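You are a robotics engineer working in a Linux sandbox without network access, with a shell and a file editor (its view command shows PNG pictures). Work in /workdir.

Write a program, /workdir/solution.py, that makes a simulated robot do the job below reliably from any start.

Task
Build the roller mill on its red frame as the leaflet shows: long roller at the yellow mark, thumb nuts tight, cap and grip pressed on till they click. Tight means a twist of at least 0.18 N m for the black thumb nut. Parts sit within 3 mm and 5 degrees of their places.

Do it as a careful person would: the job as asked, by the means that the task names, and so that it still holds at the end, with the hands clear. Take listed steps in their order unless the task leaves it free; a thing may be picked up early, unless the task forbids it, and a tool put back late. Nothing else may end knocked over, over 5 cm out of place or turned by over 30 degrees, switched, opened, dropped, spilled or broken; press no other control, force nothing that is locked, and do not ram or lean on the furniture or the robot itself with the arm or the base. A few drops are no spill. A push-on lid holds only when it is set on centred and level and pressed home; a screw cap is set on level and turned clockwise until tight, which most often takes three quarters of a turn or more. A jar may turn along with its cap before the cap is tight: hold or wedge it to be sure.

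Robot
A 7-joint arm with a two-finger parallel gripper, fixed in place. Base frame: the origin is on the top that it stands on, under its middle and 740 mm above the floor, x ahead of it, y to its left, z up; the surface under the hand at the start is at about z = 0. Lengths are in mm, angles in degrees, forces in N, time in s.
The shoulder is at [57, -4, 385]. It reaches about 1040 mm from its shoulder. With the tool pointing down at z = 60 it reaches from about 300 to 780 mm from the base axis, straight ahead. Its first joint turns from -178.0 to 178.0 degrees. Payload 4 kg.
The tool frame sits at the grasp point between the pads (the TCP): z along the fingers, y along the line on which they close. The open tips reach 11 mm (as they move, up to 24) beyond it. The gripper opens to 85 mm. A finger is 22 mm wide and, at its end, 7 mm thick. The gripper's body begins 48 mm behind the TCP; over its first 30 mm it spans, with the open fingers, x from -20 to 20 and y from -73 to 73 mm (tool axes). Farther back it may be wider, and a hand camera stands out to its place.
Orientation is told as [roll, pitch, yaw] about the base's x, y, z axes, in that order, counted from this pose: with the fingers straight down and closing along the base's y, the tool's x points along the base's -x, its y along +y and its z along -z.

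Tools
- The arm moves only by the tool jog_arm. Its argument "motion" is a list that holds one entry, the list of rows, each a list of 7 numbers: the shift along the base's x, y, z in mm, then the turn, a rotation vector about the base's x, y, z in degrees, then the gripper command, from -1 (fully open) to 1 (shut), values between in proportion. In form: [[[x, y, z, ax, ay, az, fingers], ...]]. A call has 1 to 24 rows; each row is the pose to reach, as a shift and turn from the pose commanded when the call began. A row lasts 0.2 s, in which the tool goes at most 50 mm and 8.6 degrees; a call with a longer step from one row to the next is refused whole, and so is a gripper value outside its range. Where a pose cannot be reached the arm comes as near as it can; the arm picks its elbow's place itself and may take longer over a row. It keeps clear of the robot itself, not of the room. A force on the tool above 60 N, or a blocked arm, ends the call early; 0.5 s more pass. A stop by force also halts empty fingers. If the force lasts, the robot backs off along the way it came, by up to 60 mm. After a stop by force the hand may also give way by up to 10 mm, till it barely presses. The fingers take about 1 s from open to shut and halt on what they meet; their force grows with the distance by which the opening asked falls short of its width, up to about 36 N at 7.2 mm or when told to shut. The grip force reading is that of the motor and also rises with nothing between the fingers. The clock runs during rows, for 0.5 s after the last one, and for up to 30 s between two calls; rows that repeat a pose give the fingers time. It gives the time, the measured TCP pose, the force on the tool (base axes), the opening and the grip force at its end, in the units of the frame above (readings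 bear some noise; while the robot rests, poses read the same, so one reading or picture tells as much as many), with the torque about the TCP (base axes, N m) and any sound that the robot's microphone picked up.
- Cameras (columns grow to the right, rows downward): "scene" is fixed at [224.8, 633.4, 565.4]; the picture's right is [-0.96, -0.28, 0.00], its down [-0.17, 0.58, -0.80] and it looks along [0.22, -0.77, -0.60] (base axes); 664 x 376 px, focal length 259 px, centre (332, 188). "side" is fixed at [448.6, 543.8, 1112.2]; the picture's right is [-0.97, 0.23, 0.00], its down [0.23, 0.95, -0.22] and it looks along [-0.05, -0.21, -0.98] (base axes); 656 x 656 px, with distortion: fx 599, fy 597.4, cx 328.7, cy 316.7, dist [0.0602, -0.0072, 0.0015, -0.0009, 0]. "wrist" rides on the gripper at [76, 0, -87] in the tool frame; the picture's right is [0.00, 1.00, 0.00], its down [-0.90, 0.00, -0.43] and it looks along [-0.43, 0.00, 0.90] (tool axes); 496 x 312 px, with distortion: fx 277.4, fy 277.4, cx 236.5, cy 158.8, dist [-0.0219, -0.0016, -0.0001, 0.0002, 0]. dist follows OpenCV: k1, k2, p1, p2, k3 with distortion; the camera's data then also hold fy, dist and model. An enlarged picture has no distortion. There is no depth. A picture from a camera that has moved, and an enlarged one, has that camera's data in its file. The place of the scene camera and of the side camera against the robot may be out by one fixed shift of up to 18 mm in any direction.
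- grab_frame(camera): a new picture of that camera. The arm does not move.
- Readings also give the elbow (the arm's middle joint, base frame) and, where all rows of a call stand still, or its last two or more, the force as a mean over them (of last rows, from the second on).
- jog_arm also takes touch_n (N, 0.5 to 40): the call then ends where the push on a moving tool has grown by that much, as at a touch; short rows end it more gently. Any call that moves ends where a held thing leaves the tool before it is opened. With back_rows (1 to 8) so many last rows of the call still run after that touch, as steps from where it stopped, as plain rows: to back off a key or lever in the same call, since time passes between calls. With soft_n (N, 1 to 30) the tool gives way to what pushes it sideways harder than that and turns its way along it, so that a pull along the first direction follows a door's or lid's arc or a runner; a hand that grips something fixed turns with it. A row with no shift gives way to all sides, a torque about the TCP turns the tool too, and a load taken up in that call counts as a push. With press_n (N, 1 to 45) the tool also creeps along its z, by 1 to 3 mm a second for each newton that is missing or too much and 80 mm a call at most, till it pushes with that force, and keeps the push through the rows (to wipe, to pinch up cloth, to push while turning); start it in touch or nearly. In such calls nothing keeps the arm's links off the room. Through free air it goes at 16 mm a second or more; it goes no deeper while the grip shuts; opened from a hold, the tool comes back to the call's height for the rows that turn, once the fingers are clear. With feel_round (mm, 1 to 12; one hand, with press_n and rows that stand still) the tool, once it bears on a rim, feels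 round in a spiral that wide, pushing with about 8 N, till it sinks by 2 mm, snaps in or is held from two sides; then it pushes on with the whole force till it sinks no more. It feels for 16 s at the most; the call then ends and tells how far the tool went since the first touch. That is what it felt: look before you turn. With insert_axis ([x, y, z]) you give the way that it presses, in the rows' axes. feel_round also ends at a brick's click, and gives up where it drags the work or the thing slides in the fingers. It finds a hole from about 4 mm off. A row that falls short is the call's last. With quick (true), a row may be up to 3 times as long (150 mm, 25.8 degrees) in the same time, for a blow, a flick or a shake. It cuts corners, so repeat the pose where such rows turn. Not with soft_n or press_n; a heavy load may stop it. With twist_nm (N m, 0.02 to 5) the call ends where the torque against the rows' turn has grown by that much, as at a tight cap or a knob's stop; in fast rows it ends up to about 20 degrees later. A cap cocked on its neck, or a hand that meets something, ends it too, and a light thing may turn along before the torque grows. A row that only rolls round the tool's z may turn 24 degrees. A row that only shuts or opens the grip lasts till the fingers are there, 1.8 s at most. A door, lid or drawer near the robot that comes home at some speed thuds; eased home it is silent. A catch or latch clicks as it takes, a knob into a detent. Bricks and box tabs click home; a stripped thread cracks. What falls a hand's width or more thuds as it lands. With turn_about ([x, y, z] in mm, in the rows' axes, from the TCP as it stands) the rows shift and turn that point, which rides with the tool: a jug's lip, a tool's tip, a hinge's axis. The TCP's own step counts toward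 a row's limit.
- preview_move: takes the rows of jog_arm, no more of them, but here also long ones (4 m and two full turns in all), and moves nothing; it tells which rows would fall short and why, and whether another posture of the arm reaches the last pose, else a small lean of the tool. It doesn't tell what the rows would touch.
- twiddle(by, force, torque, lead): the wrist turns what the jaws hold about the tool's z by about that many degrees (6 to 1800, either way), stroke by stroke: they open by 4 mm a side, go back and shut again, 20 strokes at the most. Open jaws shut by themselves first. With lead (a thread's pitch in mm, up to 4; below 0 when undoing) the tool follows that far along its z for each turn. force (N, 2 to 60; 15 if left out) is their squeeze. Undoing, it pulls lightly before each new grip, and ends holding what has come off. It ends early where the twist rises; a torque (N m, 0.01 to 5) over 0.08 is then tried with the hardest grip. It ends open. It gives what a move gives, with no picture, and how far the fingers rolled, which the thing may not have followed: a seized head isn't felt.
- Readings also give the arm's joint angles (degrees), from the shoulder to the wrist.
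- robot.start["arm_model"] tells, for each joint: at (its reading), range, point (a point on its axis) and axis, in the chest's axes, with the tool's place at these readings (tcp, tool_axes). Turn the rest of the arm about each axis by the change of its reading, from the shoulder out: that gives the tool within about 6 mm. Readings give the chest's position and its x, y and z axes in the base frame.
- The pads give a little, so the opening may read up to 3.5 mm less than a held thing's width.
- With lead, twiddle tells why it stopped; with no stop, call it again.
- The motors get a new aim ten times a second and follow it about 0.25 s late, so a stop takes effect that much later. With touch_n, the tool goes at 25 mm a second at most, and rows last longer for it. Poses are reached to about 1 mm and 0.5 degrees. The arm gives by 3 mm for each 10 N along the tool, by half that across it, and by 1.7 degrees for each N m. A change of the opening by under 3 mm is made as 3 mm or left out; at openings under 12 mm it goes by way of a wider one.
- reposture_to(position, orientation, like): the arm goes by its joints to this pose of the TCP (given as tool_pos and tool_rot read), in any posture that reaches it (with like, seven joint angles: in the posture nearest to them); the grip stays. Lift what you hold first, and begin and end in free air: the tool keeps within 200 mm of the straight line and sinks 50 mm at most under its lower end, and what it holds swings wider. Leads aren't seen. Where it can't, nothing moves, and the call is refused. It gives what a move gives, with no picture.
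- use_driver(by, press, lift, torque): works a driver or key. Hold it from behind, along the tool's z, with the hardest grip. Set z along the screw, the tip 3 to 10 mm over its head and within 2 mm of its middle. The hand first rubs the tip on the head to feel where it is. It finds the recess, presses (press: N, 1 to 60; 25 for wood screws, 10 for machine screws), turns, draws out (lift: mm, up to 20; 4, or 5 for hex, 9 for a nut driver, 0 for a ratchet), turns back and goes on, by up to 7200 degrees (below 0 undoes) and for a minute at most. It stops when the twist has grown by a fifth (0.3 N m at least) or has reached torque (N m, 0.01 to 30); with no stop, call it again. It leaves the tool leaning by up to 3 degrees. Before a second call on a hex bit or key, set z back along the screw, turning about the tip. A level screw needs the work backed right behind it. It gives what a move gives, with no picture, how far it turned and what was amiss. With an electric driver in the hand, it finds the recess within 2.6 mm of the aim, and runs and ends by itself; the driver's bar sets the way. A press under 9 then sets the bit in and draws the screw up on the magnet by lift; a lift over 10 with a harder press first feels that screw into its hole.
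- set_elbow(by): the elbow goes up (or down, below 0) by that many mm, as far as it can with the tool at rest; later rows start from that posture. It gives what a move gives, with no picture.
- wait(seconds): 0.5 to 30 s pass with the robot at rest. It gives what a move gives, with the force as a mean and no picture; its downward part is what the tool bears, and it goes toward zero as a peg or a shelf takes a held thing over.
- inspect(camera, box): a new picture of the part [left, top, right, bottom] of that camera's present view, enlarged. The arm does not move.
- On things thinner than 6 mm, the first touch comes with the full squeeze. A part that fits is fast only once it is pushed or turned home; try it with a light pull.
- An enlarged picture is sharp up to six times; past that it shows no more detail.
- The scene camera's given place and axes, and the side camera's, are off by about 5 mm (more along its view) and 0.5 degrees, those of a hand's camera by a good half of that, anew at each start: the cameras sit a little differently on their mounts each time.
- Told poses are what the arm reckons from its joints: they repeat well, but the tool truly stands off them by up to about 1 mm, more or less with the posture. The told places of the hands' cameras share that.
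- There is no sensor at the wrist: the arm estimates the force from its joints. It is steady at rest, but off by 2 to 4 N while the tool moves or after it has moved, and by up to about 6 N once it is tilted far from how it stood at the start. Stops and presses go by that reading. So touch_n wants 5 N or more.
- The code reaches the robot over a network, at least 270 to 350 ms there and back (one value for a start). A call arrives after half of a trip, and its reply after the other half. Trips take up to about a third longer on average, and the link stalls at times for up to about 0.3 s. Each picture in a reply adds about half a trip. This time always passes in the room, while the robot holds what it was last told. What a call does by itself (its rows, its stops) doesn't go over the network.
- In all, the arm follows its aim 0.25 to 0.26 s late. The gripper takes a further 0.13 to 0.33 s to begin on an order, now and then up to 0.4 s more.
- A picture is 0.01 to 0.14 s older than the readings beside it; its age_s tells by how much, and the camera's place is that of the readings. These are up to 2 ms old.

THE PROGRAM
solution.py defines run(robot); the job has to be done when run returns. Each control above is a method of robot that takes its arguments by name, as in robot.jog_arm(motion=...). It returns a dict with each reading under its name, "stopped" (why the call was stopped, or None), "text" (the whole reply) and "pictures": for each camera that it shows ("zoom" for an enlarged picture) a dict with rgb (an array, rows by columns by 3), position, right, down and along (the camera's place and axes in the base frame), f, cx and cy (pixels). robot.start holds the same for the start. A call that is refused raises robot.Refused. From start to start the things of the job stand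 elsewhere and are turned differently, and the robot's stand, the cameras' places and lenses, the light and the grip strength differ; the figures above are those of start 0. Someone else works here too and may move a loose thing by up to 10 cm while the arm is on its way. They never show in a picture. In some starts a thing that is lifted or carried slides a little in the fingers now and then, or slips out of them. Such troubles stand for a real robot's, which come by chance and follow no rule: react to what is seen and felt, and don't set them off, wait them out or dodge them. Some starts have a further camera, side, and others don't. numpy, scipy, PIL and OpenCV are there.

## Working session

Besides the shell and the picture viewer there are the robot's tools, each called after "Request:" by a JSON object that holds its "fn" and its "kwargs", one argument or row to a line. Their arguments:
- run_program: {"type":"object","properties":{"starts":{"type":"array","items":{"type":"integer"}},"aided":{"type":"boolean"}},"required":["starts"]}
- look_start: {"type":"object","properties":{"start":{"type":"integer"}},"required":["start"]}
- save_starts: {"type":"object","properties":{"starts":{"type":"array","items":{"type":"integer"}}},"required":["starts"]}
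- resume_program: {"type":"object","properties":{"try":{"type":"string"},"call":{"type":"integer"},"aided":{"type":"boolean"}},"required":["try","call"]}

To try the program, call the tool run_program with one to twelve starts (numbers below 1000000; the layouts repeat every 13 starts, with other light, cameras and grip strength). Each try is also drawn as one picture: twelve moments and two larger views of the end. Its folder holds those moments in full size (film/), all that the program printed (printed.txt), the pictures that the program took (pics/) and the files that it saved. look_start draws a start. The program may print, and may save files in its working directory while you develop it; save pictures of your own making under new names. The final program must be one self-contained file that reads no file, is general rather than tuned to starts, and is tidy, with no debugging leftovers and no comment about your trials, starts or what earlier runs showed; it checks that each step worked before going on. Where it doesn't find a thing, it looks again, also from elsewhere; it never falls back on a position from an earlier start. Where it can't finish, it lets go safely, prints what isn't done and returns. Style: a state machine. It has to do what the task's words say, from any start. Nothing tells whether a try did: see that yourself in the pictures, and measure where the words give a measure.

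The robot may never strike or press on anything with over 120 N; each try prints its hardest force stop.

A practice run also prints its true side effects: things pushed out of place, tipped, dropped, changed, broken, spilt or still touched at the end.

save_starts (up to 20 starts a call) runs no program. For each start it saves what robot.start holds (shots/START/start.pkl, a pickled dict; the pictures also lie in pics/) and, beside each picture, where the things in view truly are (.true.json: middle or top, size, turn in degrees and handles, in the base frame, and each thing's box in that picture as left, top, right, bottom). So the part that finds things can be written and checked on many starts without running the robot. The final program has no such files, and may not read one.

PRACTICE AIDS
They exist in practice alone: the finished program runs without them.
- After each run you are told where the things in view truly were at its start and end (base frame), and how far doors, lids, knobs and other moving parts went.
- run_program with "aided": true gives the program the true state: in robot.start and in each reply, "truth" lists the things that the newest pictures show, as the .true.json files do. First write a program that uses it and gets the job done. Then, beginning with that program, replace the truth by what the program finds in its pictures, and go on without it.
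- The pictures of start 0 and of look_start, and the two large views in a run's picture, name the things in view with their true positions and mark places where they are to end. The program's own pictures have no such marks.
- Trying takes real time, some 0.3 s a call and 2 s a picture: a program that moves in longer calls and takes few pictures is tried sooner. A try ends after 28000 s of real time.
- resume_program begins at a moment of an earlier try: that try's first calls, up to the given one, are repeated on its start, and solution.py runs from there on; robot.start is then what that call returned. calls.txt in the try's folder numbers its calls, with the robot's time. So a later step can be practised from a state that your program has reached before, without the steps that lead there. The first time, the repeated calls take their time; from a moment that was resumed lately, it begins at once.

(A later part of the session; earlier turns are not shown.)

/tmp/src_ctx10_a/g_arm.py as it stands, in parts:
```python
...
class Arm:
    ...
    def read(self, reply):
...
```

```bash
cd /workdir; cat src/l_* ; cat dev/drop.py
```

```text
# ---------------------------------------------------------------- the state machine

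SEARCH_HEIGHT = 380.0
TOUCH = 8.0
SEATED = 2.5  # a part that stops no higher than this above its seat has gone in
HEXAGON_PLAY, SHAFT_PLAY = 4.0, 1.0
CRANK_TOLERANCE = 2.0
TWISTS = (2.5, -2.5, 0, 5, -5, 8, -8, 0, 11.5, -11.5, 0, 15, -15, 22, -22, 30)  # tried in turn; 0 stands for feeling round
NUT_TWIST, NUT_PITCH, NUT_START, NUT_TURNS = 0.3, 1.25, 6.5, 6
MOST_TROUBLES = 12  # in one step


class State(Enum):
    FIND_ROOM = auto()
    FIND_PARTS = auto()
    PLAN = auto()
    DRAG = auto()
    TAKE = auto()
    PUT_DOWN = auto()
    FIT = auto()
    PRESS_HOME = auto()
    CHECK = auto()
    REVIEW = auto()
    RECOVER = auto()
    FINISH = auto()
    DONE = auto()


class Job:
    def __init__(self, robot):
        self.robot, self.world = robot, World()
        self.arm = Arm(robot, self.world)
        self.camera = Camera(robot, self.arm)
        self.finder = Finder(robot, self.world, self.arm, self.camera)
        self.mill = Mill(self.world, self.camera, self.finder)
        self.planner = Planner(self.world)
        self.step = self.mill.next_step()
        self.move = self.focus = None

    def run(self):
        state = State.FIND_ROOM
        state = restore(self, state)  #D
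        while state is not State.DONE:
            note("STATE", state.name, self.step.name)  #D
            mark(self, state)  #D
            try:
                state = getattr(self, state.name.lower())()
            except Exception as trouble:
                note("TROUBLE", trouble, "" if isinstance(trouble, Trouble) else __import__("traceback").format_exc())  #D
                print(f"{self.step.name}: {trouble}")
                self.step.troubles += 1
                state = State.DONE if state is State.FINISH else State.RECOVER if self.step.troubles < MOST_TROUBLES else State.FINISH
        undone = [step.name for step in self.mill.steps if step.thing is None]
        print("Not done: " + ", ".join(undone) if undone else "The mill is built.")

    # ---- the states

    def find_room(self):
        """Finds the frame and the leaflet, and calibrates the hand camera."""
        world, finder = self.world, self.finder
        self.arm.line(shift(z=max(0, SEARCH_HEIGHT - self.arm.pose[2, 3])) @ self.arm.aim)
        if not finder.survey(finder.table_in_scene(), lambda view: finder.find_board(FRAME, view), lambda: world.one(FRAME)):
            raise Trouble("the frame was not found")
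        finder.find_leaflet(finder.calibrate())
        self.focus, self.mill.home = self.mill.frame.middle, self.mill.frame.pose
        return State.FIND_PARTS

    def find_parts(self):
        """Searches until every part is known, so that none is knocked over unseen."""
        world, finder, missing = self.world, self.finder, self.mill.missing
        if missing():
            self.arm.grip(WIDE_OPEN)
        if any(kind in missing() for kind, _ in TRAY_PLACES):
            finder.check_tray()
        if not world.one(TRAY):
            beside = apply(self.mill.frame.pose, (280, 0, 0))
            if not finder.survey(beside, lambda view: finder.find_board(TRAY, view), lambda: world.one(TRAY)):
                raise Trouble("the tray was not found")
            world.things += [Thing(kind, world.one(TRAY).pose @ shift(*at)) for kind, at in TRAY_PLACES if kind in missing()]
        for slant in (8, 28):
            finder.survey(self.focus, lambda view: finder.find_parts(view, missing), lambda: not missing(), slant)
            if self.step.kind in missing() and self.step.troubles and not self.step.thing:
                self.mill.search_seat(self.step)
            finder.take_in_likely(missing)
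        finder.search_tops(self.focus, missing)
        finder.take_in_likely(missing)
        world.unknown_below = 0.0
        return State.PLAN

    def plan(self):
        """Chooses the part for the next step and the way to take it."""
        if self.mill.unchecked():
            self.mill.go_see(self.mill.unchecked()[0].thing.middle)
            return State.CHECK
        if self.mill.next_step() is None:
            return State.REVIEW
        self.step = self.mill.next_step()
        self.move = self.planner.plan(self.step, self.mill.seats(self.step))
        if self.move is None:
            self.planner.failed.clear()
            things = self.finder.mistaken = self.world.loose(self.step.kind)
            neighbours = [other for thing in things for other in self.world.near(thing, 45) if other.score < 1]
            for thing in dict.fromkeys(neighbours + things):
                self.lose(thing)
            self.step.troubles += 2
            raise Trouble(f"there is no {self.step.kind.name} that the hand can take")
        note("  plan", self.move.thing.kind.name, self.move.thing.middle, "tilt", self.move.thing.tilt, "lean", angle_between(self.move.reach.pose[:3, 2], -UP), "stage" if self.move.stage else "direct", self.planner.care)  #D
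        return State.DRAG if self.move.hold is None else State.TAKE

    def drag(self):
        """Draws a part that the fingers can't get round to where they can."""
        arm, move = self.arm, self.move
        if not self.approach(move.reach):
            return State.PLAN
        self.planner.failed.append(move.reach.pose)
        if arm.line(shift(z=5) @ move.reach.pose, 4, touch_n=10):
            arm.line(shift(z=-min(12, lowest_tip(move.reach.pose, 0) - 2)) @ move.reach.pose, 1, touch_n=6)
        arm.line(shift(*(move.way_out - move.reach.pose)[:3, 3]) @ arm.aim, 3.5, press_n=TOUCH, insert_axis=[0, 0, -1])
        arm.ease_off()
        arm.line(shift(z=20) @ arm.aim, 4, touch_n=25)
        move.thing.pose = shift(*(arm.pose - move.reach.pose)[:3, 3] * (1, 1, 0)) @ move.thing.pose
        self.lose(move.thing)
        self.back_off()
        self.step.troubles += 1
        return State.FIND_PARTS if self.step.troubles < MOST_TROUBLES else State.FINISH

    def take(self):
        """Looks at the part from close by, grips it and lifts it."""
        arm, move, thing, reach = self.arm, self.move, self.move.thing, self.move.reach
        if not self.approach(reach):
            return State.PLAN
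        before = copy(thing)
        if not self.finder.refit(thing):
            self.planner.failed.append(reach.pose)
            self.lose(thing)
            raise Trouble(f"the {thing.kind.name} is no longer there")
        if norm(thing.corners - before.corners).max() > 6:
            return State.PLAN
        change = thing.pose @ inverse(before.pose)
        arm.go(change @ reach.gate)
        if not arm.line(change @ reach.pose, 4, touch_n=10) and apart(arm.pose, change @ reach.pose) > 1.5:
            self.planner.failed.append(reach.pose)
            raise Trouble("the fingers met something")
        arm.grip(0)
        if not move.width - 4.5 < arm.gap < move.width + 2:
            self.finder.mistaken.append(thing)
            self.lose(thing)
            raise Trouble("the fingers did not close on the part")
        arm.load, arm.hold = thing, shift(*(inverse(arm.pose) @ change @ reach.pose)[:3, 3] * (1, 0, 1)) @ move.hold
        arm.go(change @ move.way_out, 4, touch_n=15)
        self.look_at_load()
        return State.PUT_DOWN if move.stage else State.FIT

    def put_down(self):
        """Sets the part down on the table, to take it again in a better way."""
        arm = self.arm
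        for stage in chain(filter(None, [self.move.stage]), self.planner.stages(arm.load)):
            reach = self.carry(stage, STAGE_HEIGHT)
            if reach:
                break
        else:
            raise Trouble("there is no place to put the part down")
        target = nearest(stage, arm.load.pose)
        hand = target @ inverse(arm.hold)
        arm.go(shift(z=8) @ hand, 4, touch_n=12)
        arm.line(shift(z=max(-2.5, 0.7 - lowest_tip(hand, arm.gap)) - 8) @ arm.aim, 1, touch_n=6)
        thing = self.let_go(reach, target)
        self.step.troubles += 0.5
        if thing.tilt > 10 and (thing.kind in (BUSH, GEAR, CRANK) or abs(thing.tilt - 90) > 10):
            self.lose(thing)
        return State.FIND_PARTS if self.step.troubles < MOST_TROUBLES else State.FINISH

    def fit(self):
        """Carries the part to the mill, lines it up by sight and puts it in place."""
        arm, mill, step = self.arm, self.mill, self.step
        reach = self.carry(mill.seats(step), step.entry + LOOK_HEIGHT, step.sweep)
        if not reach:
            return State.PUT_DOWN
        mill.refit()
        mill.sight(step)
        seat = nearest(mill.seats(step), arm.load.pose)
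        arm.settle(seat @ shift(z=step.entry + 5) @ inverse(arm.hold))
        self.camera.look(apply(seat, step.kind.corners * (1, 1, 0) + UP * step.entry), 15)  #D
        way = {NUT: self.screw_on, GEAR: self.mesh, CRANK: self.set_crank, CAP: self.push_on, GRIP: self.push_on}
        seat = way[step.kind](seat) if step.kind in way else self.lower(seat, reach.drop)
        step.thing = self.let_go(reach, seat)
        step.thing.loose, step.checked = False, step.kind is NUT
        if mill.next_step() and mill.next_step().kind is PLATE:
            mill.doubt(PANEL)
        return State.PRESS_HOME if step.kind in (CAP, GRIP) and not arm.heard_click else State.CHECK

    def press_home(self):
        """Presses with the shut fingertips on a push fit that has not clicked yet."""
        arm, step = self.arm, self.step
        top = apply(step.thing.pose, UP * step.kind.size[2])
        arm.go(shift(z=max(0, top[2] + 20 - lowest_tip(arm.pose, 0))) @ arm.aim, 4)
        arm.grip(0)
        above = shift(*top - apply(arm.pose, UP * (tip(0) + 20))) @ arm.aim
        arm.go(above, 4, touch_n=12)
        arm.line(shift(z=-20) @ above, 1.5, touch_n=TOUCH)
        clicked = arm.press(-UP, (15, 25, 35, 44))
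        arm.go(shift(z=30) @ above, 4)
        arm.grip(self.move.reach.opening)
        if not clicked:
            self.mill.undo(step)
            raise Trouble("no click was heard")
        return State.CHECK

    def check(self):
        """Makes sure by sight that the parts are in place, from other sides too if they don't seem to be."""
        mill = self.mill
        for step in mill.unchecked():
            thing = step.thing
            sightings = [mill.sighting(thing)]
            for turn in (120, 240):
                if not sightings[-1][0] and mill.go_see(thing.middle, self.camera.facing() + turn):
                    sightings.append(mill.sighting(thing))
            step.checked, thing.pose, match = max(sightings, key=lambda sighting: sighting[::2])
            if not step.checked:
                mill.undo(step)
                if match < SEEN:
                    self.lose(thing)
                raise Trouble(f"the {step.name} does not sit in its place")
        return State.PLAN

    def review(self):
        """Measures how the crank of the finished mill points, and turns it by its grip if it is off."""
        arm, mill = self.arm, self.mill
        (crank,), (grip,) = mill.built(CRANK), mill.built(GRIP)
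        mill.go_see(crank.middle, bearing(crank.pose[:3, 0]) + 90)
        pose, match = mill.wobble_fit(self.camera.look(crank.corners, 12), crank)
        note("  review", match, mill.crank_error(pose), angle_between(pose[:3, 2], UP))  #D
        if match < SEEN or abs(mill.crank_error(pose)) < CRANK_TOLERANCE:
            return State.FINISH
        crank.pose, grip.pose = pose, pose @ inverse(crank.pose) @ grip.pose
        self.move = self.planner.move(grip, [grip.pose], STAGE_HEIGHT, 8)
        if self.move is None or not self.approach(self.move.reach):
            raise Trouble("the crank could not be turned to its place")
        turn = turned_about(np.eye(4), pose[:3, 3], spin(z=-mill.crank_error(pose)))
        arm.go(self.move.reach.pose, 4, touch_n=10)
        arm.grip(0)
        arm.load, arm.hold = grip, inverse(arm.pose) @ grip.pose
        arm.go(turn @ arm.aim, 1)
        crank.pose = turn @ crank.pose
        self.let_go(self.move.reach, grip.pose)
        self.step.troubles += 2
        return State.REVIEW if self.step.troubles < MOST_TROUBLES else State.FINISH

    def recover(self):
        """Gets the hand clear after a trouble, and goes on from what is still known."""
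        self.get_clear()
        if self.arm.load:
            return State.FIT if self.step.troubles % 3 < 2 and not self.move.stage else State.PUT_DOWN
        return State.FIND_ROOM if self.focus is None else State.FIND_PARTS

    def finish(self):
        """Leaves nothing in the hand, and the hand clear of everything."""
        arm = self.arm
        self.get_clear()
        if arm.load:
            if not any(self.carry(stage, STAGE_HEIGHT) for stage in self.planner.stages(arm.load)):
                print(f"The {arm.load.kind.name} is set down where it is.")
            arm.line(shift(z=-arm.load.corners[:, 2].min()) @ arm.aim, 3, touch_n=6)
            arm.grip(arm.gap + 12)
            arm.load = None
        arm.line(shift(z=60) @ arm.aim, 4, touch_n=15)
        self.camera.look()  #D
        return State.DONE

    # ---- handling a part

    def approach(self, reach):
        """Goes to the gate of a reach, which is left out of later plans if there is no way to it."""
        if not self.arm.load:
            self.arm.grip(reach.opening)
        if self.arm.travel(reach.gate, reach.joints):
            return True
        self.planner.failed.append(reach.pose)
        return False

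    def look_at_load(self):
        """Measures how the part sits in the fingers."""
        if self.arm.gap < self.move.width - 4.5:
            raise Trouble("the part slipped out of the fingers")
        self.finder.refit_load()

    def carry(self, targets, height, sweep=(0,)):
        """Brings the load over one of the targets; gives the planned reach, or None if this hold serves for none."""
        arm = self.arm
        for _ in range(6):
            hold = arm.hold
            reach = self.planner.placing_as_held(arm.load, hold, self.move.width, targets, height, sweep)
            if reach is None:
                break
            if self.approach(reach):
                self.look_at_load()
                if apart(hold, arm.hold) < 1.5:
                    return reach
        return None

    def let_go(self, reach, pose):
        """Leaves the load at this pose, and gives it."""
        arm, thing = self.arm, self.arm.load
        arm.grip(reach.opening)
        arm.load, thing.pose = None, pose
        arm.line(shift(z=reach.gate[2, 3] - arm.aim[2, 3]) @ arm.aim, 4, touch_n=15)
        self.back_off()
        return thing

    def lose(self, thing):
        self.world.things.remove(thing)
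        self.world.unknown_below = thing.kind.size.max() + 30
        self.focus = thing.middle
        if norm((thing.middle - self.mill.frame.middle)[:2]) < 250:
            self.mill.doubt(PANEL, LONG_ROLLER, SHORT_ROLLER)

    def back_off(self):
        """Draws the hand, and what it holds, up or back to where it has room; tells whether nothing held it back."""
        arm, world, places = self.arm, self.world, []
        for way in (UP,) if arm.load else (UP, -arm.pose[:3, 2]):
            most = -np.inf
            for far in range(0, 300, 6):
                points = apply(shift(*way * far) @ arm.pose, arm.outline())
                room = world.clearance(points, (arm.load,), table=False)
                if most > 1 and room < min(most, 6) - 1:
                    break
                most = max(most, room)
                places.append((way * far, min(room, points[:, 2].min() - world.unknown_below) - far / 100))
        way = max(places, key=lambda place: place[1])[0]
        return not way.any() or arm.line(shift(*way) @ arm.aim, 4, touch_n=20)

    def get_clear(self):
        """Keeps a part that is still held and comes free, and lets go of anything else."""
        arm = self.arm
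        arm.ease_off()
        if arm.load and arm.load.loose:
            if arm.gap < self.move.width - 4.5:
                self.lose(arm.load)
            elif self.back_off():
                return
        arm.load = None
        if arm.opening == 0 and arm.gap > 2:
            arm.grip(arm.gap + 10)
        self.back_off()

    # ---- putting a part in place; each way gives the pose in which the part ends

    def height(self, seat):
        return (self.arm.load.pose - seat)[:3, 3] @ seat[:3, 2]

    def sink(self, seat, above):
        """Lowers the load till it is this far above its seat or catches; tells whether it got there."""
        arm = self.arm
        arm.line(shift(*seat[:3, 2] * (above - self.height(seat))) @ arm.aim, 1.5, touch_n=TOUCH)
        note("  lowered to", arm.load.pose[:3, 3] - seat[:3, 3], "above", above, "F", arm.force)  #D
        if arm.gap < self.move.width - 4.5:
            raise Trouble("the part slipped out of the fingers")
        return self.height(seat) < above + SEATED

    def lower(self, seat, above):
        """Lowers the load; where it catches, it is turned a little, or feels round for the way in."""
        arm = self.arm
        if self.sink(seat, above):
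            return seat
        turned = seat
        for twist in {GEAR: TWISTS, CRANK: TWISTS, GRIP: ()}.get(arm.load.kind, (0, 0)):
            if twist:
                turned = seat @ spin(z=twist)
                arm.go(turned @ shift(z=self.height(seat) + 2) @ inverse(arm.hold), 2)
            else:
                arm.jog(np.zeros((2, 6)), press_n=TOUCH, feel_round=3, insert_axis=(-seat[:3, 2]).tolist())
                arm.aim = arm.pose
            if self.sink(turned, above):
                return turned
        raise Trouble("the part would not go in")

    def turn_shaft(self, seat, turn, overshoot=0.0):
        """Turns a roller by the part that sits on its hexagon."""
        arm, roller = self.arm, self.mill.carrier(self.step)
        note("  turn shaft by", turn)  #D
        for angle in filter(None, (turn + overshoot, -overshoot)):
            arm.go(turned_about(arm.aim, seat[:3, 3], spin(z=angle)), 2)
        roller.pose = roller.pose @ spin(z=turn)
        return seat @ spin(z=turn)

    def mesh(self, seat):
        """Slips a gear half onto its shaft, turns it to suit the crank or the other gear, and lowers it."""
        mill = self.mill
        seat = self.lower(seat, 10.5)
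        others = mill.built(GEAR)
        turn = wrap(15 - mill.yaw(others[0].pose) - mill.yaw(seat), 30) if others else wrap(CRANK_TURN - 30 - mill.yaw(seat), 60)
        seat, apart_by = self.turn_shaft(seat, turn, np.sign(turn) * HEXAGON_PLAY), np.eye(4)
        if others:
            apart_by = shift(*SHAFT_PLAY * unit((seat - others[0].pose)[:3, 3]))
            self.arm.settle(apart_by @ seat @ shift(z=10.5) @ inverse(self.arm.hold))
        return inverse(apart_by) @ self.lower(apart_by @ seat, 0)

    def set_crank(self, seat):
        seat = self.lower(seat, 0)
        return self.turn_shaft(seat, -self.mill.crank_error(seat))

    def screw(self, seat, way):
        """Turns a nut on (1) or off (-1) till something stops that; gives the turns made and what stopped it."""
        arm, rolled, stopped = self.arm, 0.0, None
        while not stopped and rolled < 2 * 360 * NUT_TURNS:
            reply = self.robot.twiddle(by=way * 1080, force=20, torque=NUT_TWIST * (1 if way > 0 else 2), lead=way * NUT_PITCH)
            stopped, rolled = arm.read(reply), rolled + max(abs(reply["fingers rolled"]), 90)
            arm.aim, arm.opening = arm.pose, arm.gap if way > 0 else 0
            note("  nut now at", arm.load.pose[:3, 3] - seat[:3, 3], rolled)  #D
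            arm.line(shift(*(seat - arm.load.pose)[:3, 3] * (1, 1, 0)) @ arm.aim, 1)
        return rolled / 360, stopped or ""

    def screw_on(self, seat):
        """Sets a nut on its rod and turns it till the twist shows that it is tight."""
        self.lower(seat, NUT_START)
        turns, stopped = self.screw(seat, 1)
        if "torque asked" in stopped and turns > 0.7 * NUT_TURNS:
            return seat
        self.screw(seat, -1)
        raise Trouble("the nut did not run down and tighten")

    def push_on(self, seat):
        """Sets a push fit on its pin and presses as hard as the fingers' hold allows; the crank is then levelled by its grip."""
        arm, carrier = self.arm, self.mill.carrier(self.step)
        arm.heard_click = False
        self.lower(seat, 2)
        arm.press(-seat[:3, 2], (10, 14, 19))
        if carrier.kind is CRANK and self.finder.refit_load():
            carrier.pose = self.mill.crank_place()
            arm.go(nearest(self.mill.seats(self.step), seat) @ inverse(arm.hold), 1)
        return self.mill.seats(self.step)[0]


def run(robot):
    robot = Counted(robot)  #D
    Job(robot).run()


# practice only: lets go of the load at random, to exercise the recovery
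_travel = Arm.travel
_RNG = []
_DONE = {}


def _dropping(self, pose, joints):
    if not _RNG:
        _RNG.append(np.random.default_rng(int(abs(self.robot.start["pictures"]["wrist"]["position"][0] * 1000 + _LOG["lens"]["f"] * 1000))))
    if self.load and _DONE.get(self.load.kind, 0) < 1 and _RNG[0].random() < 0.36 and norm((pose - self.pose)[:3, 3]) > 30:
        _DONE[self.load.kind] = 1
        route = self.route(pose, joints, FREE_AIR - 4)
        if route:
            share = _RNG[0].random() * 0.92 * (len(route) - 1)
            k = int(share)
            for q in route[1:k + 1] + [route[k] + (share - k) * (route[k + 1] - route[k])]:
                self.swing_to(skeleton(q)[2], q)
            note("HARNESS DROP", self.load.kind.name, self.load.middle)
            self.opening = self.gap + 8
            self.robot.jog_arm(motion=[[[0, 0, 0, 0, 0, 0, float(np.clip(1 - 2 * self.opening / WIDE_OPEN, -1, 1))]] * 2])
            self.grip(0)
            raise Trouble("dropped by the harness")
    return _travel(self, pose, joints)


Arm.travel = _dropping
```

```bash
cd /workdir; cat src/f_* src/j_*; grep -n "REFUSED" -A4 runs/037_start59/log.txt | cut -c1-260 | head -40; echo ----; grep -n "arm was stopped" -B8 runs/031_start38/log.txt | cut -c1-260 | head -40
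```

```text
# ---------------------------------------------------------------- what is known of the room

FREE_AIR = 18.0  # the room that hand and load keep on their long ways
LINK_RADIUS = 47.0


class World:
    """The things found so far, and the table as far as it has been seen."""

    def __init__(self):
        self.things = [Thing(STAND, np.eye(4), loose=False)]
        self.table = np.zeros((0, 3))  # its outline, anticlockwise
        self.walls = np.zeros((0, 4))
        self.unknown_below = 290.0  # the height under which unseen things may stand
        self.refused = []  # postures
        self.clutter = []  # places where something was seen that is no part of the job
        self.add_table(STAND.corners * (1, 1, 0))

    def all(self, kind):
        return [thing for thing in self.things if thing.kind is kind]

    def one(self, kind):
        return next(iter(self.all(kind)), None)

    def loose(self, kind=None):
        return [thing for thing in self.things if thing.loose and kind in (None, thing.kind)]

    def tops(self):
        return [thing for kind in (PLATE, FRAME, TRAY) for thing in self.all(kind) if not thing.loose]

    def blockers(self, *skip):
        return [(thing.kind.shape, thing.pose) for thing in self.things if thing not in skip]

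    def add_table(self, points):
        """Widens the known table. Behind the frame and at both ends, what lies beyond it counts as wall."""
        points = np.vstack([self.table, points])
        self.table = points[cv2.convexHull(points[:, :2].astype(np.float32), returnPoints=False).ravel()]
        frame = self.one(FRAME)
        if frame:
            along, front = frame.pose[:3, 0] * (1, 1, 0), frame.pose[:3, 1] * (1, 1, 0)
            self.walls = np.array([[*way, -(self.table @ way).min()] for way in (front, along, -along)])

    def inside_table(self, points):
        """How far each point lies within the table's outline."""
        outline = self.table[:, :2].astype(np.float32)
        return np.array([cv2.pointPolygonTest(outline, (float(x), float(y)), True) for x, y, _ in points])

    def level(self, point):
        """The height of the table, the tray or the mill under this point."""
        for thing in self.tops():
            tops = [high[2] for low, high in thing.kind.shape.blocks[:2]
                    if np.all(abs(apply(inverse(thing.pose), point)[:2] - (low + high)[:2] / 2) < (high - low)[:2] / 2)]
            if tops:
                return thing.pose[2, 3] + max(tops)
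        return 0.0

    def holds_something(self, point):
        return any(thing.kind.shape.distance(apply(inverse(thing.pose), [point]))[0] < 0 for thing in self.things
                   if norm(thing.middle - point) < norm(thing.kind.size))

    def near(self, thing, gap):
        """The other loose things that come closer to a thing than this gap."""
        skin = apply(thing.pose, thing.kind.shape.skin)
        return [other for other in self.loose()
                if other is not thing and other.kind.shape.distance(apply(inverse(other.pose), skin)).min() < gap]

    def bears(self, thing, level):
        """Whether a thing can rest there, at this level, without being inside another one."""
        under = [self.level(thing.middle + 5 * heading(a)) for a in range(0, 360, 90)]
        return level in under and not self.holds_something(thing.middle) and self.inside_table([thing.middle])[0] > 3

    def clearance(self, points, skip=(), wary=0.0, enough=FREE_AIR, table=True):
        """How far the points stay from everything; wary adds to the berth of what is not firmly placed."""
        columns = np.ascontiguousarray(points.T)
        low, high = columns.min(1), columns.max(1)
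        least = min(enough, low[2] - self.unknown_below) if table else enough
        if len(self.walls):
            least = min(least, ((self.walls[:, :3] @ columns).min(1) + self.walls[:, 3]).min() - 9)
        for thing in self.things:
            kind = thing.kind
            berth = kind.berth + (1.5 if thing.loose else 0) + (wary if thing.loose or kind.berth else 0)
            middle, half = thing.middle, abs(thing.pose[:3, :3]) @ kind.size / 2 + max(least + berth, 0)
            if thing not in skip and np.all(middle + half > low) and np.all(middle - half < high):
                near = points[np.all(abs(columns - middle[:, None]) < half[:, None], axis=0)]
                if len(near):
                    least = min(least, kind.shape.distance(apply(inverse(thing.pose), near)).min() - berth)
        return least

    def link_room(self, joints):
        """How far the arm's links stay from everything."""
        if any(abs(joints - refused)[:4].max() < 10 for refused in self.refused):
            return -LINK_RADIUS
        elbow, wrist, tool = skeleton(joints)
        ends = (SHOULDER, elbow), (elbow, wrist), (wrist, apply(tool, (0, 0, -220)))
        points = np.vstack([np.linspace(a, b, 9)[2:] for a, b in ends])
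        return self.clearance(points, enough=LINK_RADIUS + FREE_AIR) - LINK_RADIUS

    def posture(self, *poses):
        """The easiest joint angles for the first pose with which the arm also reaches the others, or None."""
        for swivel in (0, -30, 30, -60, 60, -90, 90):
            joints, strain = postures(np.array(poses), swivel)
            if (np.isfinite(strain).all() and np.all(np.ptp(joints, axis=0) < [70] * 6 + [200])
                    and all(self.link_room(each) >= FREE_AIR - 2 for each in joints)):
                return joints[0]
        return None


def easiness(poses):
    """For each tool pose, the least strain with which the arm reaches it."""
    return np.min([postures(poses, swivel)[1] for swivel in (0, -30, 30, -60, 60, -90, 90)], axis=0)


# ---------------------------------------------------------------- the leaflet's steps

LOOK_HEIGHT = 34.0  # from this far above the mill the camera sees under a held part
CRANK_TURN = 60.0


@dataclass(eq=False)
class Step:
    name: str
    kind: Kind
    at: tuple  # its place on its carrier
    entry: float  # how far above that place it first meets the mill
    carrier: "Step" = None  # the frame if none
    most_lean: float = 30.0
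    sweep: tuple = (0,)  # the turns that the hand makes with it
    thing: Thing = None  # the part, once it is in place
    checked: bool = False  # whether it is known to sit there
    troubles: int = 0


def leaflet_steps():
    def pair(kind, offset, z, entry, **more):
        return [Step(f"{kind.name} at the {side} side", kind, (x, 0, z), entry, **more)
                for side, x in (("marked", offset), ("other", -offset))]

    def on_rollers(name, kind, z, entries, **more):
        return [Step(f"{name} on the {roller.kind.name}", kind, (0, 0, z), entry, roller, **more)
                for roller, entry in zip(rollers, entries)]

    bushes = pair(BUSH, HOLE, 19.8, 10.2)
    rollers = [Step(kind.name, kind, (0, 0, 4.1), 14, bush) for kind, bush in zip((LONG_ROLLER, SHORT_ROLLER), bushes)]
    crank = Step("crank", CRANK, (0, 0, 120), 18, rollers[0], most_lean=23, sweep=(0, -10, 10))
    return [*bushes, *pair(PANEL, SLOT, 30, 11.5), *rollers, *on_rollers("washer", WASHER, 74.3, (64, 45)),
            *pair(TUBE, ROD, 30, 96.3), Step("bearing plate", PLATE, (0, 0, 104), 58),
            *on_rollers("upper bush", BUSH, 82, (56, 37)), *pair(NUT, ROD, 116, 10.3, most_lean=0, sweep=(0, -30, 50, 100, 150)),
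            *on_rollers("gear", GEAR, 100, (38, 19), most_lean=15, sweep=(0, -35, -18, 18, 35)), crank,
            Step("grip", GRIP, (CRANK_PIN, 0, 9), 27, crank, most_lean=7), Step("cap", CAP, (0, 0, 130), 8, rollers[0], most_lean=0)]


157:[237]   REFUSED [ 39.2  81.9  -3.1  25.7  27.7  51.3 127.6] -> [ 34.41  53.37   0.    66.83  -9.54  88.38 -16.9 ]
158-[242]    read 271.6 [451.6 301.2  98. ] F [ 2.   0.1 -1.9] gap 22.0 the arm was blocked (hand on something outside); the commanded pose is now the measured one stops so far: 1
159-[242] TROUBLE the arm was stopped on its way 
160-[242] STATE RECOVER bush at the other side
161-[243]    read 272.9 [451.6 302.3  97.9] F [ 1.1  1.4 -1.5] gap 22.0  stops so far: 1
--
1009:[1197]   REFUSED [ 18.3   0.2 -43.6 104.9  16.6  99.4 -10.8] -> [-25.34 -36.01   0.   123.89  10.87 102.56  46.74]
1010-[1198]   travel 1 legs to [ 34.81  54.   405.3 ] [  0.77  14.74 -60.   126.1   -8.46  97.44 156.86] []
1011:[1198]   REFUSED [ 18.3   0.2 -43.6 104.9  16.6  99.4 -10.8] -> [  0.77  14.74 -60.   126.1   -8.46  97.44 156.86]
1012-[1198]   travel 1 legs to [ 89.82 -42.04 405.3 ] [  79.23   22.3    90.    129.55    9.85   95.94 -142.75] []
1013-[1200]    read 1630.4 [213.4  24.3 409.1] F [ 3.   0.6 -0.4] gap 85.1  stops so far: 1
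1014:[1200]   REFUSED [ 36.3   7.7  -1.8 113.1  14.5  98.4 -55.1] -> [ 58.92  14.93  45.47 121.33  12.1   97.1  -98.77]
1015-[1201]   travel 1 legs to [ 45.1    4.01 438.07] [ 27.48 -35.8    0.   123.85  -2.02 106.82  -7.82] []
1016:[1201]   REFUSED [ 36.3   7.7  -1.8 113.1  14.5  98.4 -55.1] -> [ 27.48 -35.8    0.   123.85  -2.02 106.82  -7.82]
1017-[1201]   travel 1 legs to [ 34.81 114.   405.3 ] [ 33.67  15.27 -30.   118.99 -13.99  98.51 158.14] []
1018-[1206]    read 1643.4 [ 35.  114.4 405.4] F [ 1.4  0.  -1.5] gap 85.1  stops so far: 1
1019-[1207]    read 1644.7 [ 35.  114.3 405.3] F [ 1.4  0.1 -1.2] gap 85.1  stops so far: 1
1020-[1208]   travel 1 legs to [215.17 -76.43 318.13] [  33.95   15.33   30.    125.25   15.96   74.99 -151.43] []
--
1206:[1439]   REFUSED [ 38.9  21.2 -11.8  83.7   7.1  87.4 -92. ] -> [  46.36   -9.46  -30.    132.59   11.4    92.38 -157.78]
1207-[1440]   travel 1 legs to [425.91 271.12 357.16] [ 41.96  16.39   0.    97.8    9.52  57.19 -46.52] []
1208-[1442]    read 2072.3 [426.4 270.8 357.3] F [ 3.2  0.5 -1.1] gap 85.1  stops so far: 1
1209-[1442]    read 2073.6 [426.3 270.8 357.4] F [ 3.2  0.4 -1.3] gap 85.1  stops so far: 1
1210-[1443]   travel 1 legs to [149.92  66.02 357.16] [  1.92 -32.34   0.   137.2  -12.28  73.    81.46] []
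1211:[1444]   REFUSED [ 41.2  16.4  -0.6  97.8   9.5  57.2 -46.1] -> [  1.92 -32.34   0.   137.2  -12.28  73.    81.46]
1212-[1444]   travel 1 legs to [162.79 139.02 348.13] [ 53.52 -15.43   0.   130.46  -0.    64.97  26.48] []
1213-[1446]    read 2080.1 [163.  138.8 347.9] F [ 3.6  2.1 -0.9] gap 85.1  stops so far: 1
1214-[1447]    read 2081.4 [163.1 138.9 347.9] F [ 3.6  2.1 -1. ] gap 85.1  stops so far: 1
1215-[1448]   travel 1 legs to [215.17 -76.43 318.13] [  33.95   15.33   30.    125.25   15.96   74.99 -151.43] []
--
1226:[1464]   REFUSED [  8.6  27.1 -61.8 115.7  -6.7  97.7 144. ] -> [-10.25  36.05 -90.   125.85  -4.93  93.35 128.31]
1227-[1465]   travel 2 legs to [ 89.82 -42.04 405.3 ] [  79.23   22.3    90.    129.55    9.85   95.94 -142.75] [[135.0, -41.0, 436.0]]
1228-[1467]    read 2124.9 [129.6  70.4 367.1] F [ 2.6  0.3 -0.8] gap 85.1  stops so far: 1
1229:[1467]   REFUSED [ 28.6  27.7 -13.1 116.8  -1.   99.1  50.8] -> [ 51.46  27.69  39.4  118.23   4.33 100.46 -41.03]
1230-[1467]   travel 1 legs to [582.28 163.22 357.16] [12.37 28.66  0.   78.8  -9.78 64.71 51.21] []
1231-[1469]    read 2129.0 [582.9 162.9 357.1] F [ 2.8  0.6 -2.2] gap 85.1  stops so far: 1
1232-[1470]    read 2130.4 [582.4 163.1 357. ] F [ 2.5  0.7 -2.3] gap 85.1  stops so far: 1
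1233-[1473]   identify 292 [570.36 163.86  10.  ] [('spacer tube', 90, 0.27), ('spacer tube', 90, 0.25)]
--
1442:[1807]   REFUSED [ 41.1  16.4  -1.   97.7  10.   57.3 -46.7] -> [ 94.08 -10.74  30.   127.44 -11.32  98.32 155.78]
----
1220-[1528]    read 2389.7 [221.2 140.7 277.9] F [-1.9 -2.5 -0.9] gap 85.3  
1221-[1529]    read 2393.9 [147.3 117.1 332.8] F [-2.1 -1.1 -0.7] gap 85.3  
1222-[1530]    read 2398.1 [127.3  56.7 405.4] F [-0.3 -2.1 -2.1] gap 85.3  
1223-[1530]   REFUSED [-12.7  50.  -91.  115.4   6.3 105.6 121.8] -> [-19.2   40.96 -90.   122.73   3.47 102.07 131.25]
1224-[1532]   no route to [-14.33 -56.76 438.19] [-104.94  -31.8    30.    119.89    1.24   93.68  -69.61]
1225-[1533]   travel 1 legs to [ -11.37 -108.35  368.21] [-87.24 -32.26   0.   135.81  15.02  72.48 103.19] []
1226-[1534]    read 2403.8 [127.9 -56.6 359.1] F [-0.4  0.7  0.9] gap 85.3  
1227-[1534]    read 2406.4 [ 118.6 -101.3  374.3] F [-0.4 -0.5 -1.2] gap 85.3 the arm was blocked; the commanded pose is now the measured one the forearm leant on something, up to 48 N | hardest press of base, trunk or arm so far: 37 N | stops so far: 1
1228:[1534] TROUBLE the arm was stopped on its way
```

```bash
cd /workdir; cat src/e_*; grep -n "STAND" -A8 src/c_* | head -50; sed -n 1,30p src/b_*
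```

```text
# ---------------------------------------------------------------- the arm's kinematics

SHOULDER = np.array([60.0, 0.0, 385.0])
LINKS = (420.8, 314.4, 309.5)
SIDESTEPS = (-11.8, 12.8)  # along the axes of the shoulder and of the elbow
JOINT_LOW = np.array([-115, -126, -175, 10, -175, -117, -175])
JOINT_HIGH = np.array([120, 126, 175, 145, 175, 117, 175])  # the first joint stops short of the stand's pole
JOINT_SIGNS = np.array([1, 1, -1, 1, -1, 1, -1])
HALF_TURN = np.diag([-1.0, -1.0, 1.0])


def euler(order, *angles):
    return Rotation.from_euler(order, np.stack(np.broadcast_arrays(*angles), -1), degrees=True).as_matrix()


def sidestep(q1, upper):
    return SIDESTEPS[0] * euler("ZY", q1, 0)[..., 1] + SIDESTEPS[1] * upper[..., 1]


def skeleton(joints):
    """The elbow, the wrist and the tool's pose at these joint angles."""
    q = np.asarray(joints) * JOINT_SIGNS
    upper = euler("ZYZ", *q[:3])
    fore = upper @ euler("YZ", q[3], 0)
    tool = fore @ euler("ZYZ", *q[4:]) @ HALF_TURN
    elbow = SHOULDER + LINKS[0] * upper[:, 2] + sidestep(q[0], upper)
    wrist = elbow + LINKS[1] * fore[:, 2]
    return elbow, wrist, rigid(tool, wrist + LINKS[2] * tool[:, 2])


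def postures(poses, swivel):
    """Joint angles for each tool pose with the third joint at swivel, and how awkward they are (inf: out of reach)."""
    upper, fore, hand = LINKS
    offset = 0
    for _ in range(2 if swivel else 1):
        reach = poses[:, :3, 3] - hand * poses[:, :3, 2] - SHOULDER - offset
        bend = np.arccos(np.clip((norm(reach) ** 2 - upper ** 2 - fore ** 2) / (2 * upper * fore), -1, 1))
        ahead, aside, _ = fore * np.sin(bend) * heading(-swivel)[:, None]
        level = np.sqrt(np.maximum(norm(reach[:, :2]) ** 2 - aside ** 2, 0))
        q1 = wrap(bearing(reach.T) - np.degrees(np.arctan2(aside, level)))
        q2 = np.degrees(np.arctan2(level, reach[:, 2]) - np.arctan2(ahead, upper + fore * np.cos(bend)))
        shoulder = euler("ZYZ", q1, q2, -swivel)
        offset = sidestep(q1, shoulder)
    q4 = np.degrees(bend)
    rest = (shoulder @ euler("YZ", q4, 0)).transpose(0, 2, 1) @ poses[:, :3, :3] @ HALF_TURN
    sign = np.where(rest[:, 0, 2] < -0.2, -1, 1)
    q5 = np.degrees(np.arctan2(-sign * rest[:, 1, 2], sign * rest[:, 0, 2]))
    q6 = sign * np.degrees(np.arccos(np.clip(rest[:, 2, 2], -1, 1)))
    q7 = np.degrees(np.arctan2(-sign * rest[:, 2, 1], -sign * rest[:, 2, 0]))
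    joints = np.stack([q1, q2, np.full(len(poses), swivel), q4, q5, q6, q7], 1)
    room = np.minimum(joints - JOINT_LOW, JOINT_HIGH - joints) - (8, 4, 8, 3, 15, 2, 15)
    strain = (abs(swivel) / 40 + (q5 / 70) ** 2 + (q7 / 110) ** 4 + np.maximum(30 - abs(q6), 0) / 6
              + np.sum(np.maximum(1.5 - room / 10, 0), axis=1))
    return joints, np.where((room.min(1) > 0) & (level > 60) & (abs(q6) > 12), strain, np.inf)


167:STAND = Kind("stand", Shape(20).solid(-92, 122, -136, 217, 68, 102).core(122, 0, 68).core(52, 100, 300, 58)
168-             .core(30, 100, 1500, -58, 170).core(47, 100, 112, -58, 170).core(48, 810, 1500, -5, 165), berth=4)
169-HAND_BODY = (Shape(4.5).solid(-22, 22, -77, 77, -102, -51).core(43, -170, -98).core(50, -340, -170)
170-             .solid(-59, -30, -19, 19, -170, -83).solid(38, 102, -16, 16, -170, -84).solid(30, 80, -49, 49, -178, -140))
171-CAMERA_ON_HAND = np.array([76.0, 0.0, -87.0])
172-
173-
174-def tip(gap):
175-    """How far the fingertips reach beyond the TCP."""
# ---------------------------------------------------------------- shapes


class Shape:
    """A model made of upright cylinders and blocks, with the edges that a picture shows of it."""

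    def __init__(self, step=1.0):
        self.step = step
        self.cylinders, self.blocks, self.flanks = [], [], []
        self.points, self.tangents = np.zeros((0, 3)), np.zeros((0, 3))

    def trace(self, points, tangents):
        self.points = np.vstack([self.points, points])
        self.tangents = np.vstack([self.tangents, np.broadcast_to(tangents, points.shape)])
        return self

    def line(self, a, b):
        a, b = np.array(a, float), np.array(b, float)
        count = max(2, int(norm(b - a) / self.step + 0.37))
        return self.trace(a + np.outer((np.arange(count) + 0.5) / count, b - a), unit(b - a))

    def outline(self, corners, z):
        for a, b in zip(corners, np.roll(corners, 1, axis=0)):
            self.line((*a, z), (*b, z))
        return self

    def rectangle(self, x0, x1, y0, y1, z):
        return self.outline([(x0, y0), (x1, y0), (x1, y1), (x0, y1)], z)

    def hexagon(self, flats, z, down_to=None):
```

View /workdir/runs/031_start38/film.png

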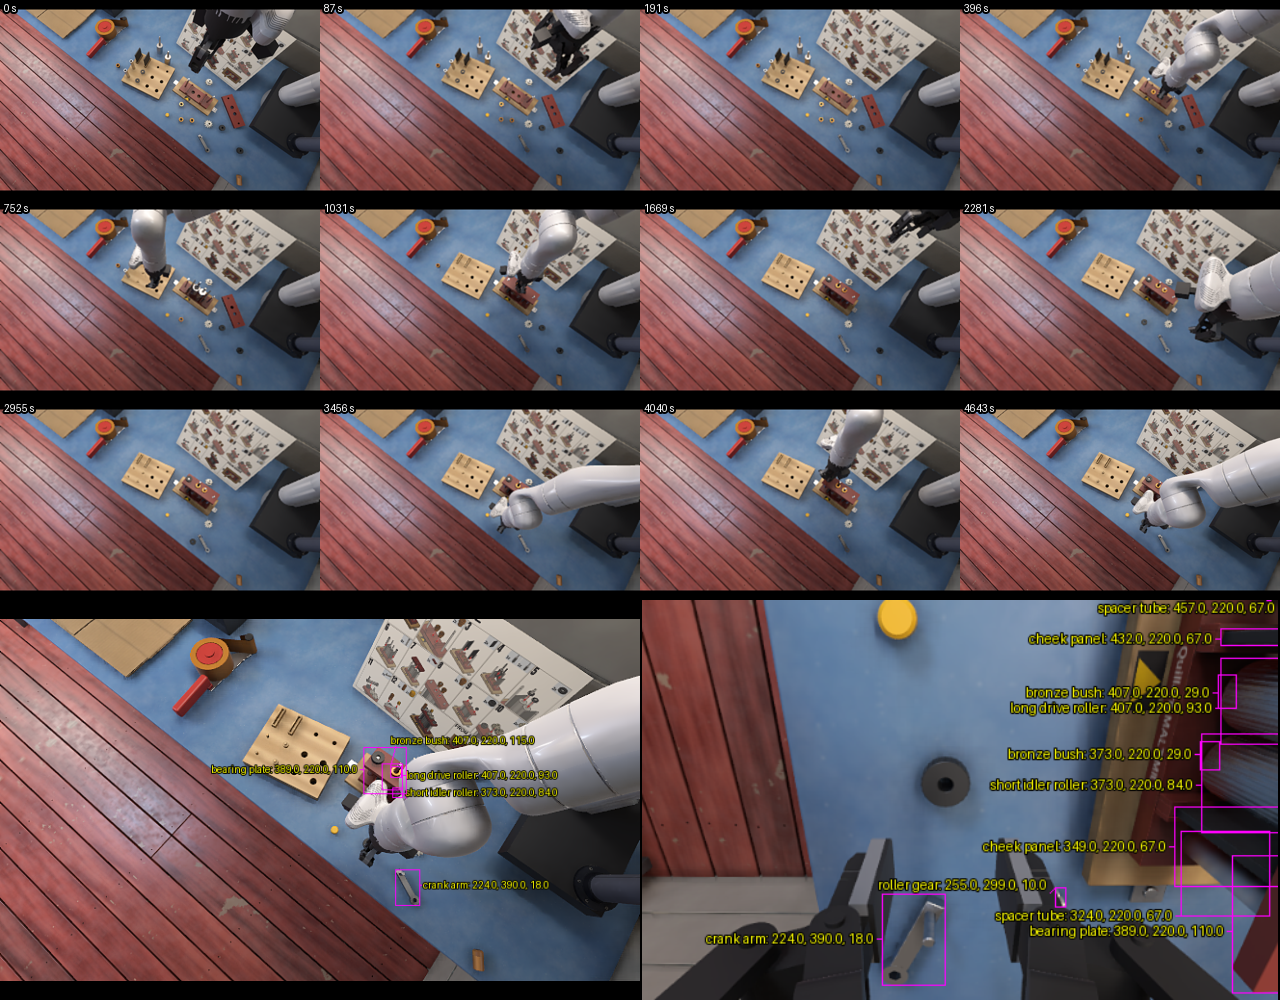

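```bash
cd /workdir; cat > /tmp/ref.py <<'E'
import re,glob,numpy as np
rows=[]
for f in glob.glob('runs/03[0-7]_*/log.txt')+glob.glob('runs/02[6-9]_*/log.txt'):
    L=open(f).read().splitlines()
    for i,l in enumerate(L):
        m=re.search(r'travel (\d+) legs to \[([^\]]*)\] \[([^\]]*)\]',l)
        if m:
            p=np.array(m[2].split(),float); q=np.array(m[3].split(),float)
            ref=False
            for l2 in L[i+1:i+8]:
                if 'REFUSED' in l2: ref=True;break
                if 'read' not in l2: break
            rows.append((np.hypot(p[0]-60,p[1]),p[2],q[1],ref))
r=np.array(rows)
for lo,hi in [(0,80),(80,110),(110,140),(140,170),(170,200),(200,250),(250,400),(400,600),(600,700),(700,1000)]:
    for zl,zh in((0,220),(220,900)):
        s=(r[:,0]>=lo)&(r[:,0]<hi)&(r[:,1]>=zl)&(r[:,1]<zh)
        print(lo,hi,zl,s.sum(),int(r[s,3].sum()), 'minq2',r[s,2].min() if s.any() else None)
E
python /tmp/ref.py; sed -n 1530,1537p runs/031_start38/calls.txt | cut -c1-300
```

```text
0 80 0 0 0 minq2 None
0 80 220 176 175 minq2 -36.69
80 110 0 0 0 minq2 None
80 110 220 85 81 minq2 -35.1
110 140 0 0 0 minq2 None
110 140 220 207 95 minq2 -34.36
140 170 0 0 0 minq2 None
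140 170 220 146 15 minq2 -31.82
170 200 0 15 0 minq2 44.11
170 200 220 122 5 minq2 -29.05
200 250 0 19 0 minq2 32.71
200 250 220 128 5 minq2 -24.92
250 400 0 585 0 minq2 16.35
250 400 220 1249 3 minq2 -19.79
400 600 0 789 4 minq2 27.44
400 600 220 1441 2 minq2 4.41
600 700 0 147 0 minq2 49.31
600 700 220 657 0 minq2 30.36
700 1000 0 176 0 minq2 65.9
700 1000 220 178 0 minq2 38.72
1530 3908.9 s wait
1531 3909.2 s inspect
1532 3910.3 s inspect
1533 3911.4 s inspect
1534 3912.5 s inspect
1535 3913.7 s inspect
1536 3914.8 s inspect
1537 3915.9 s inspect
```

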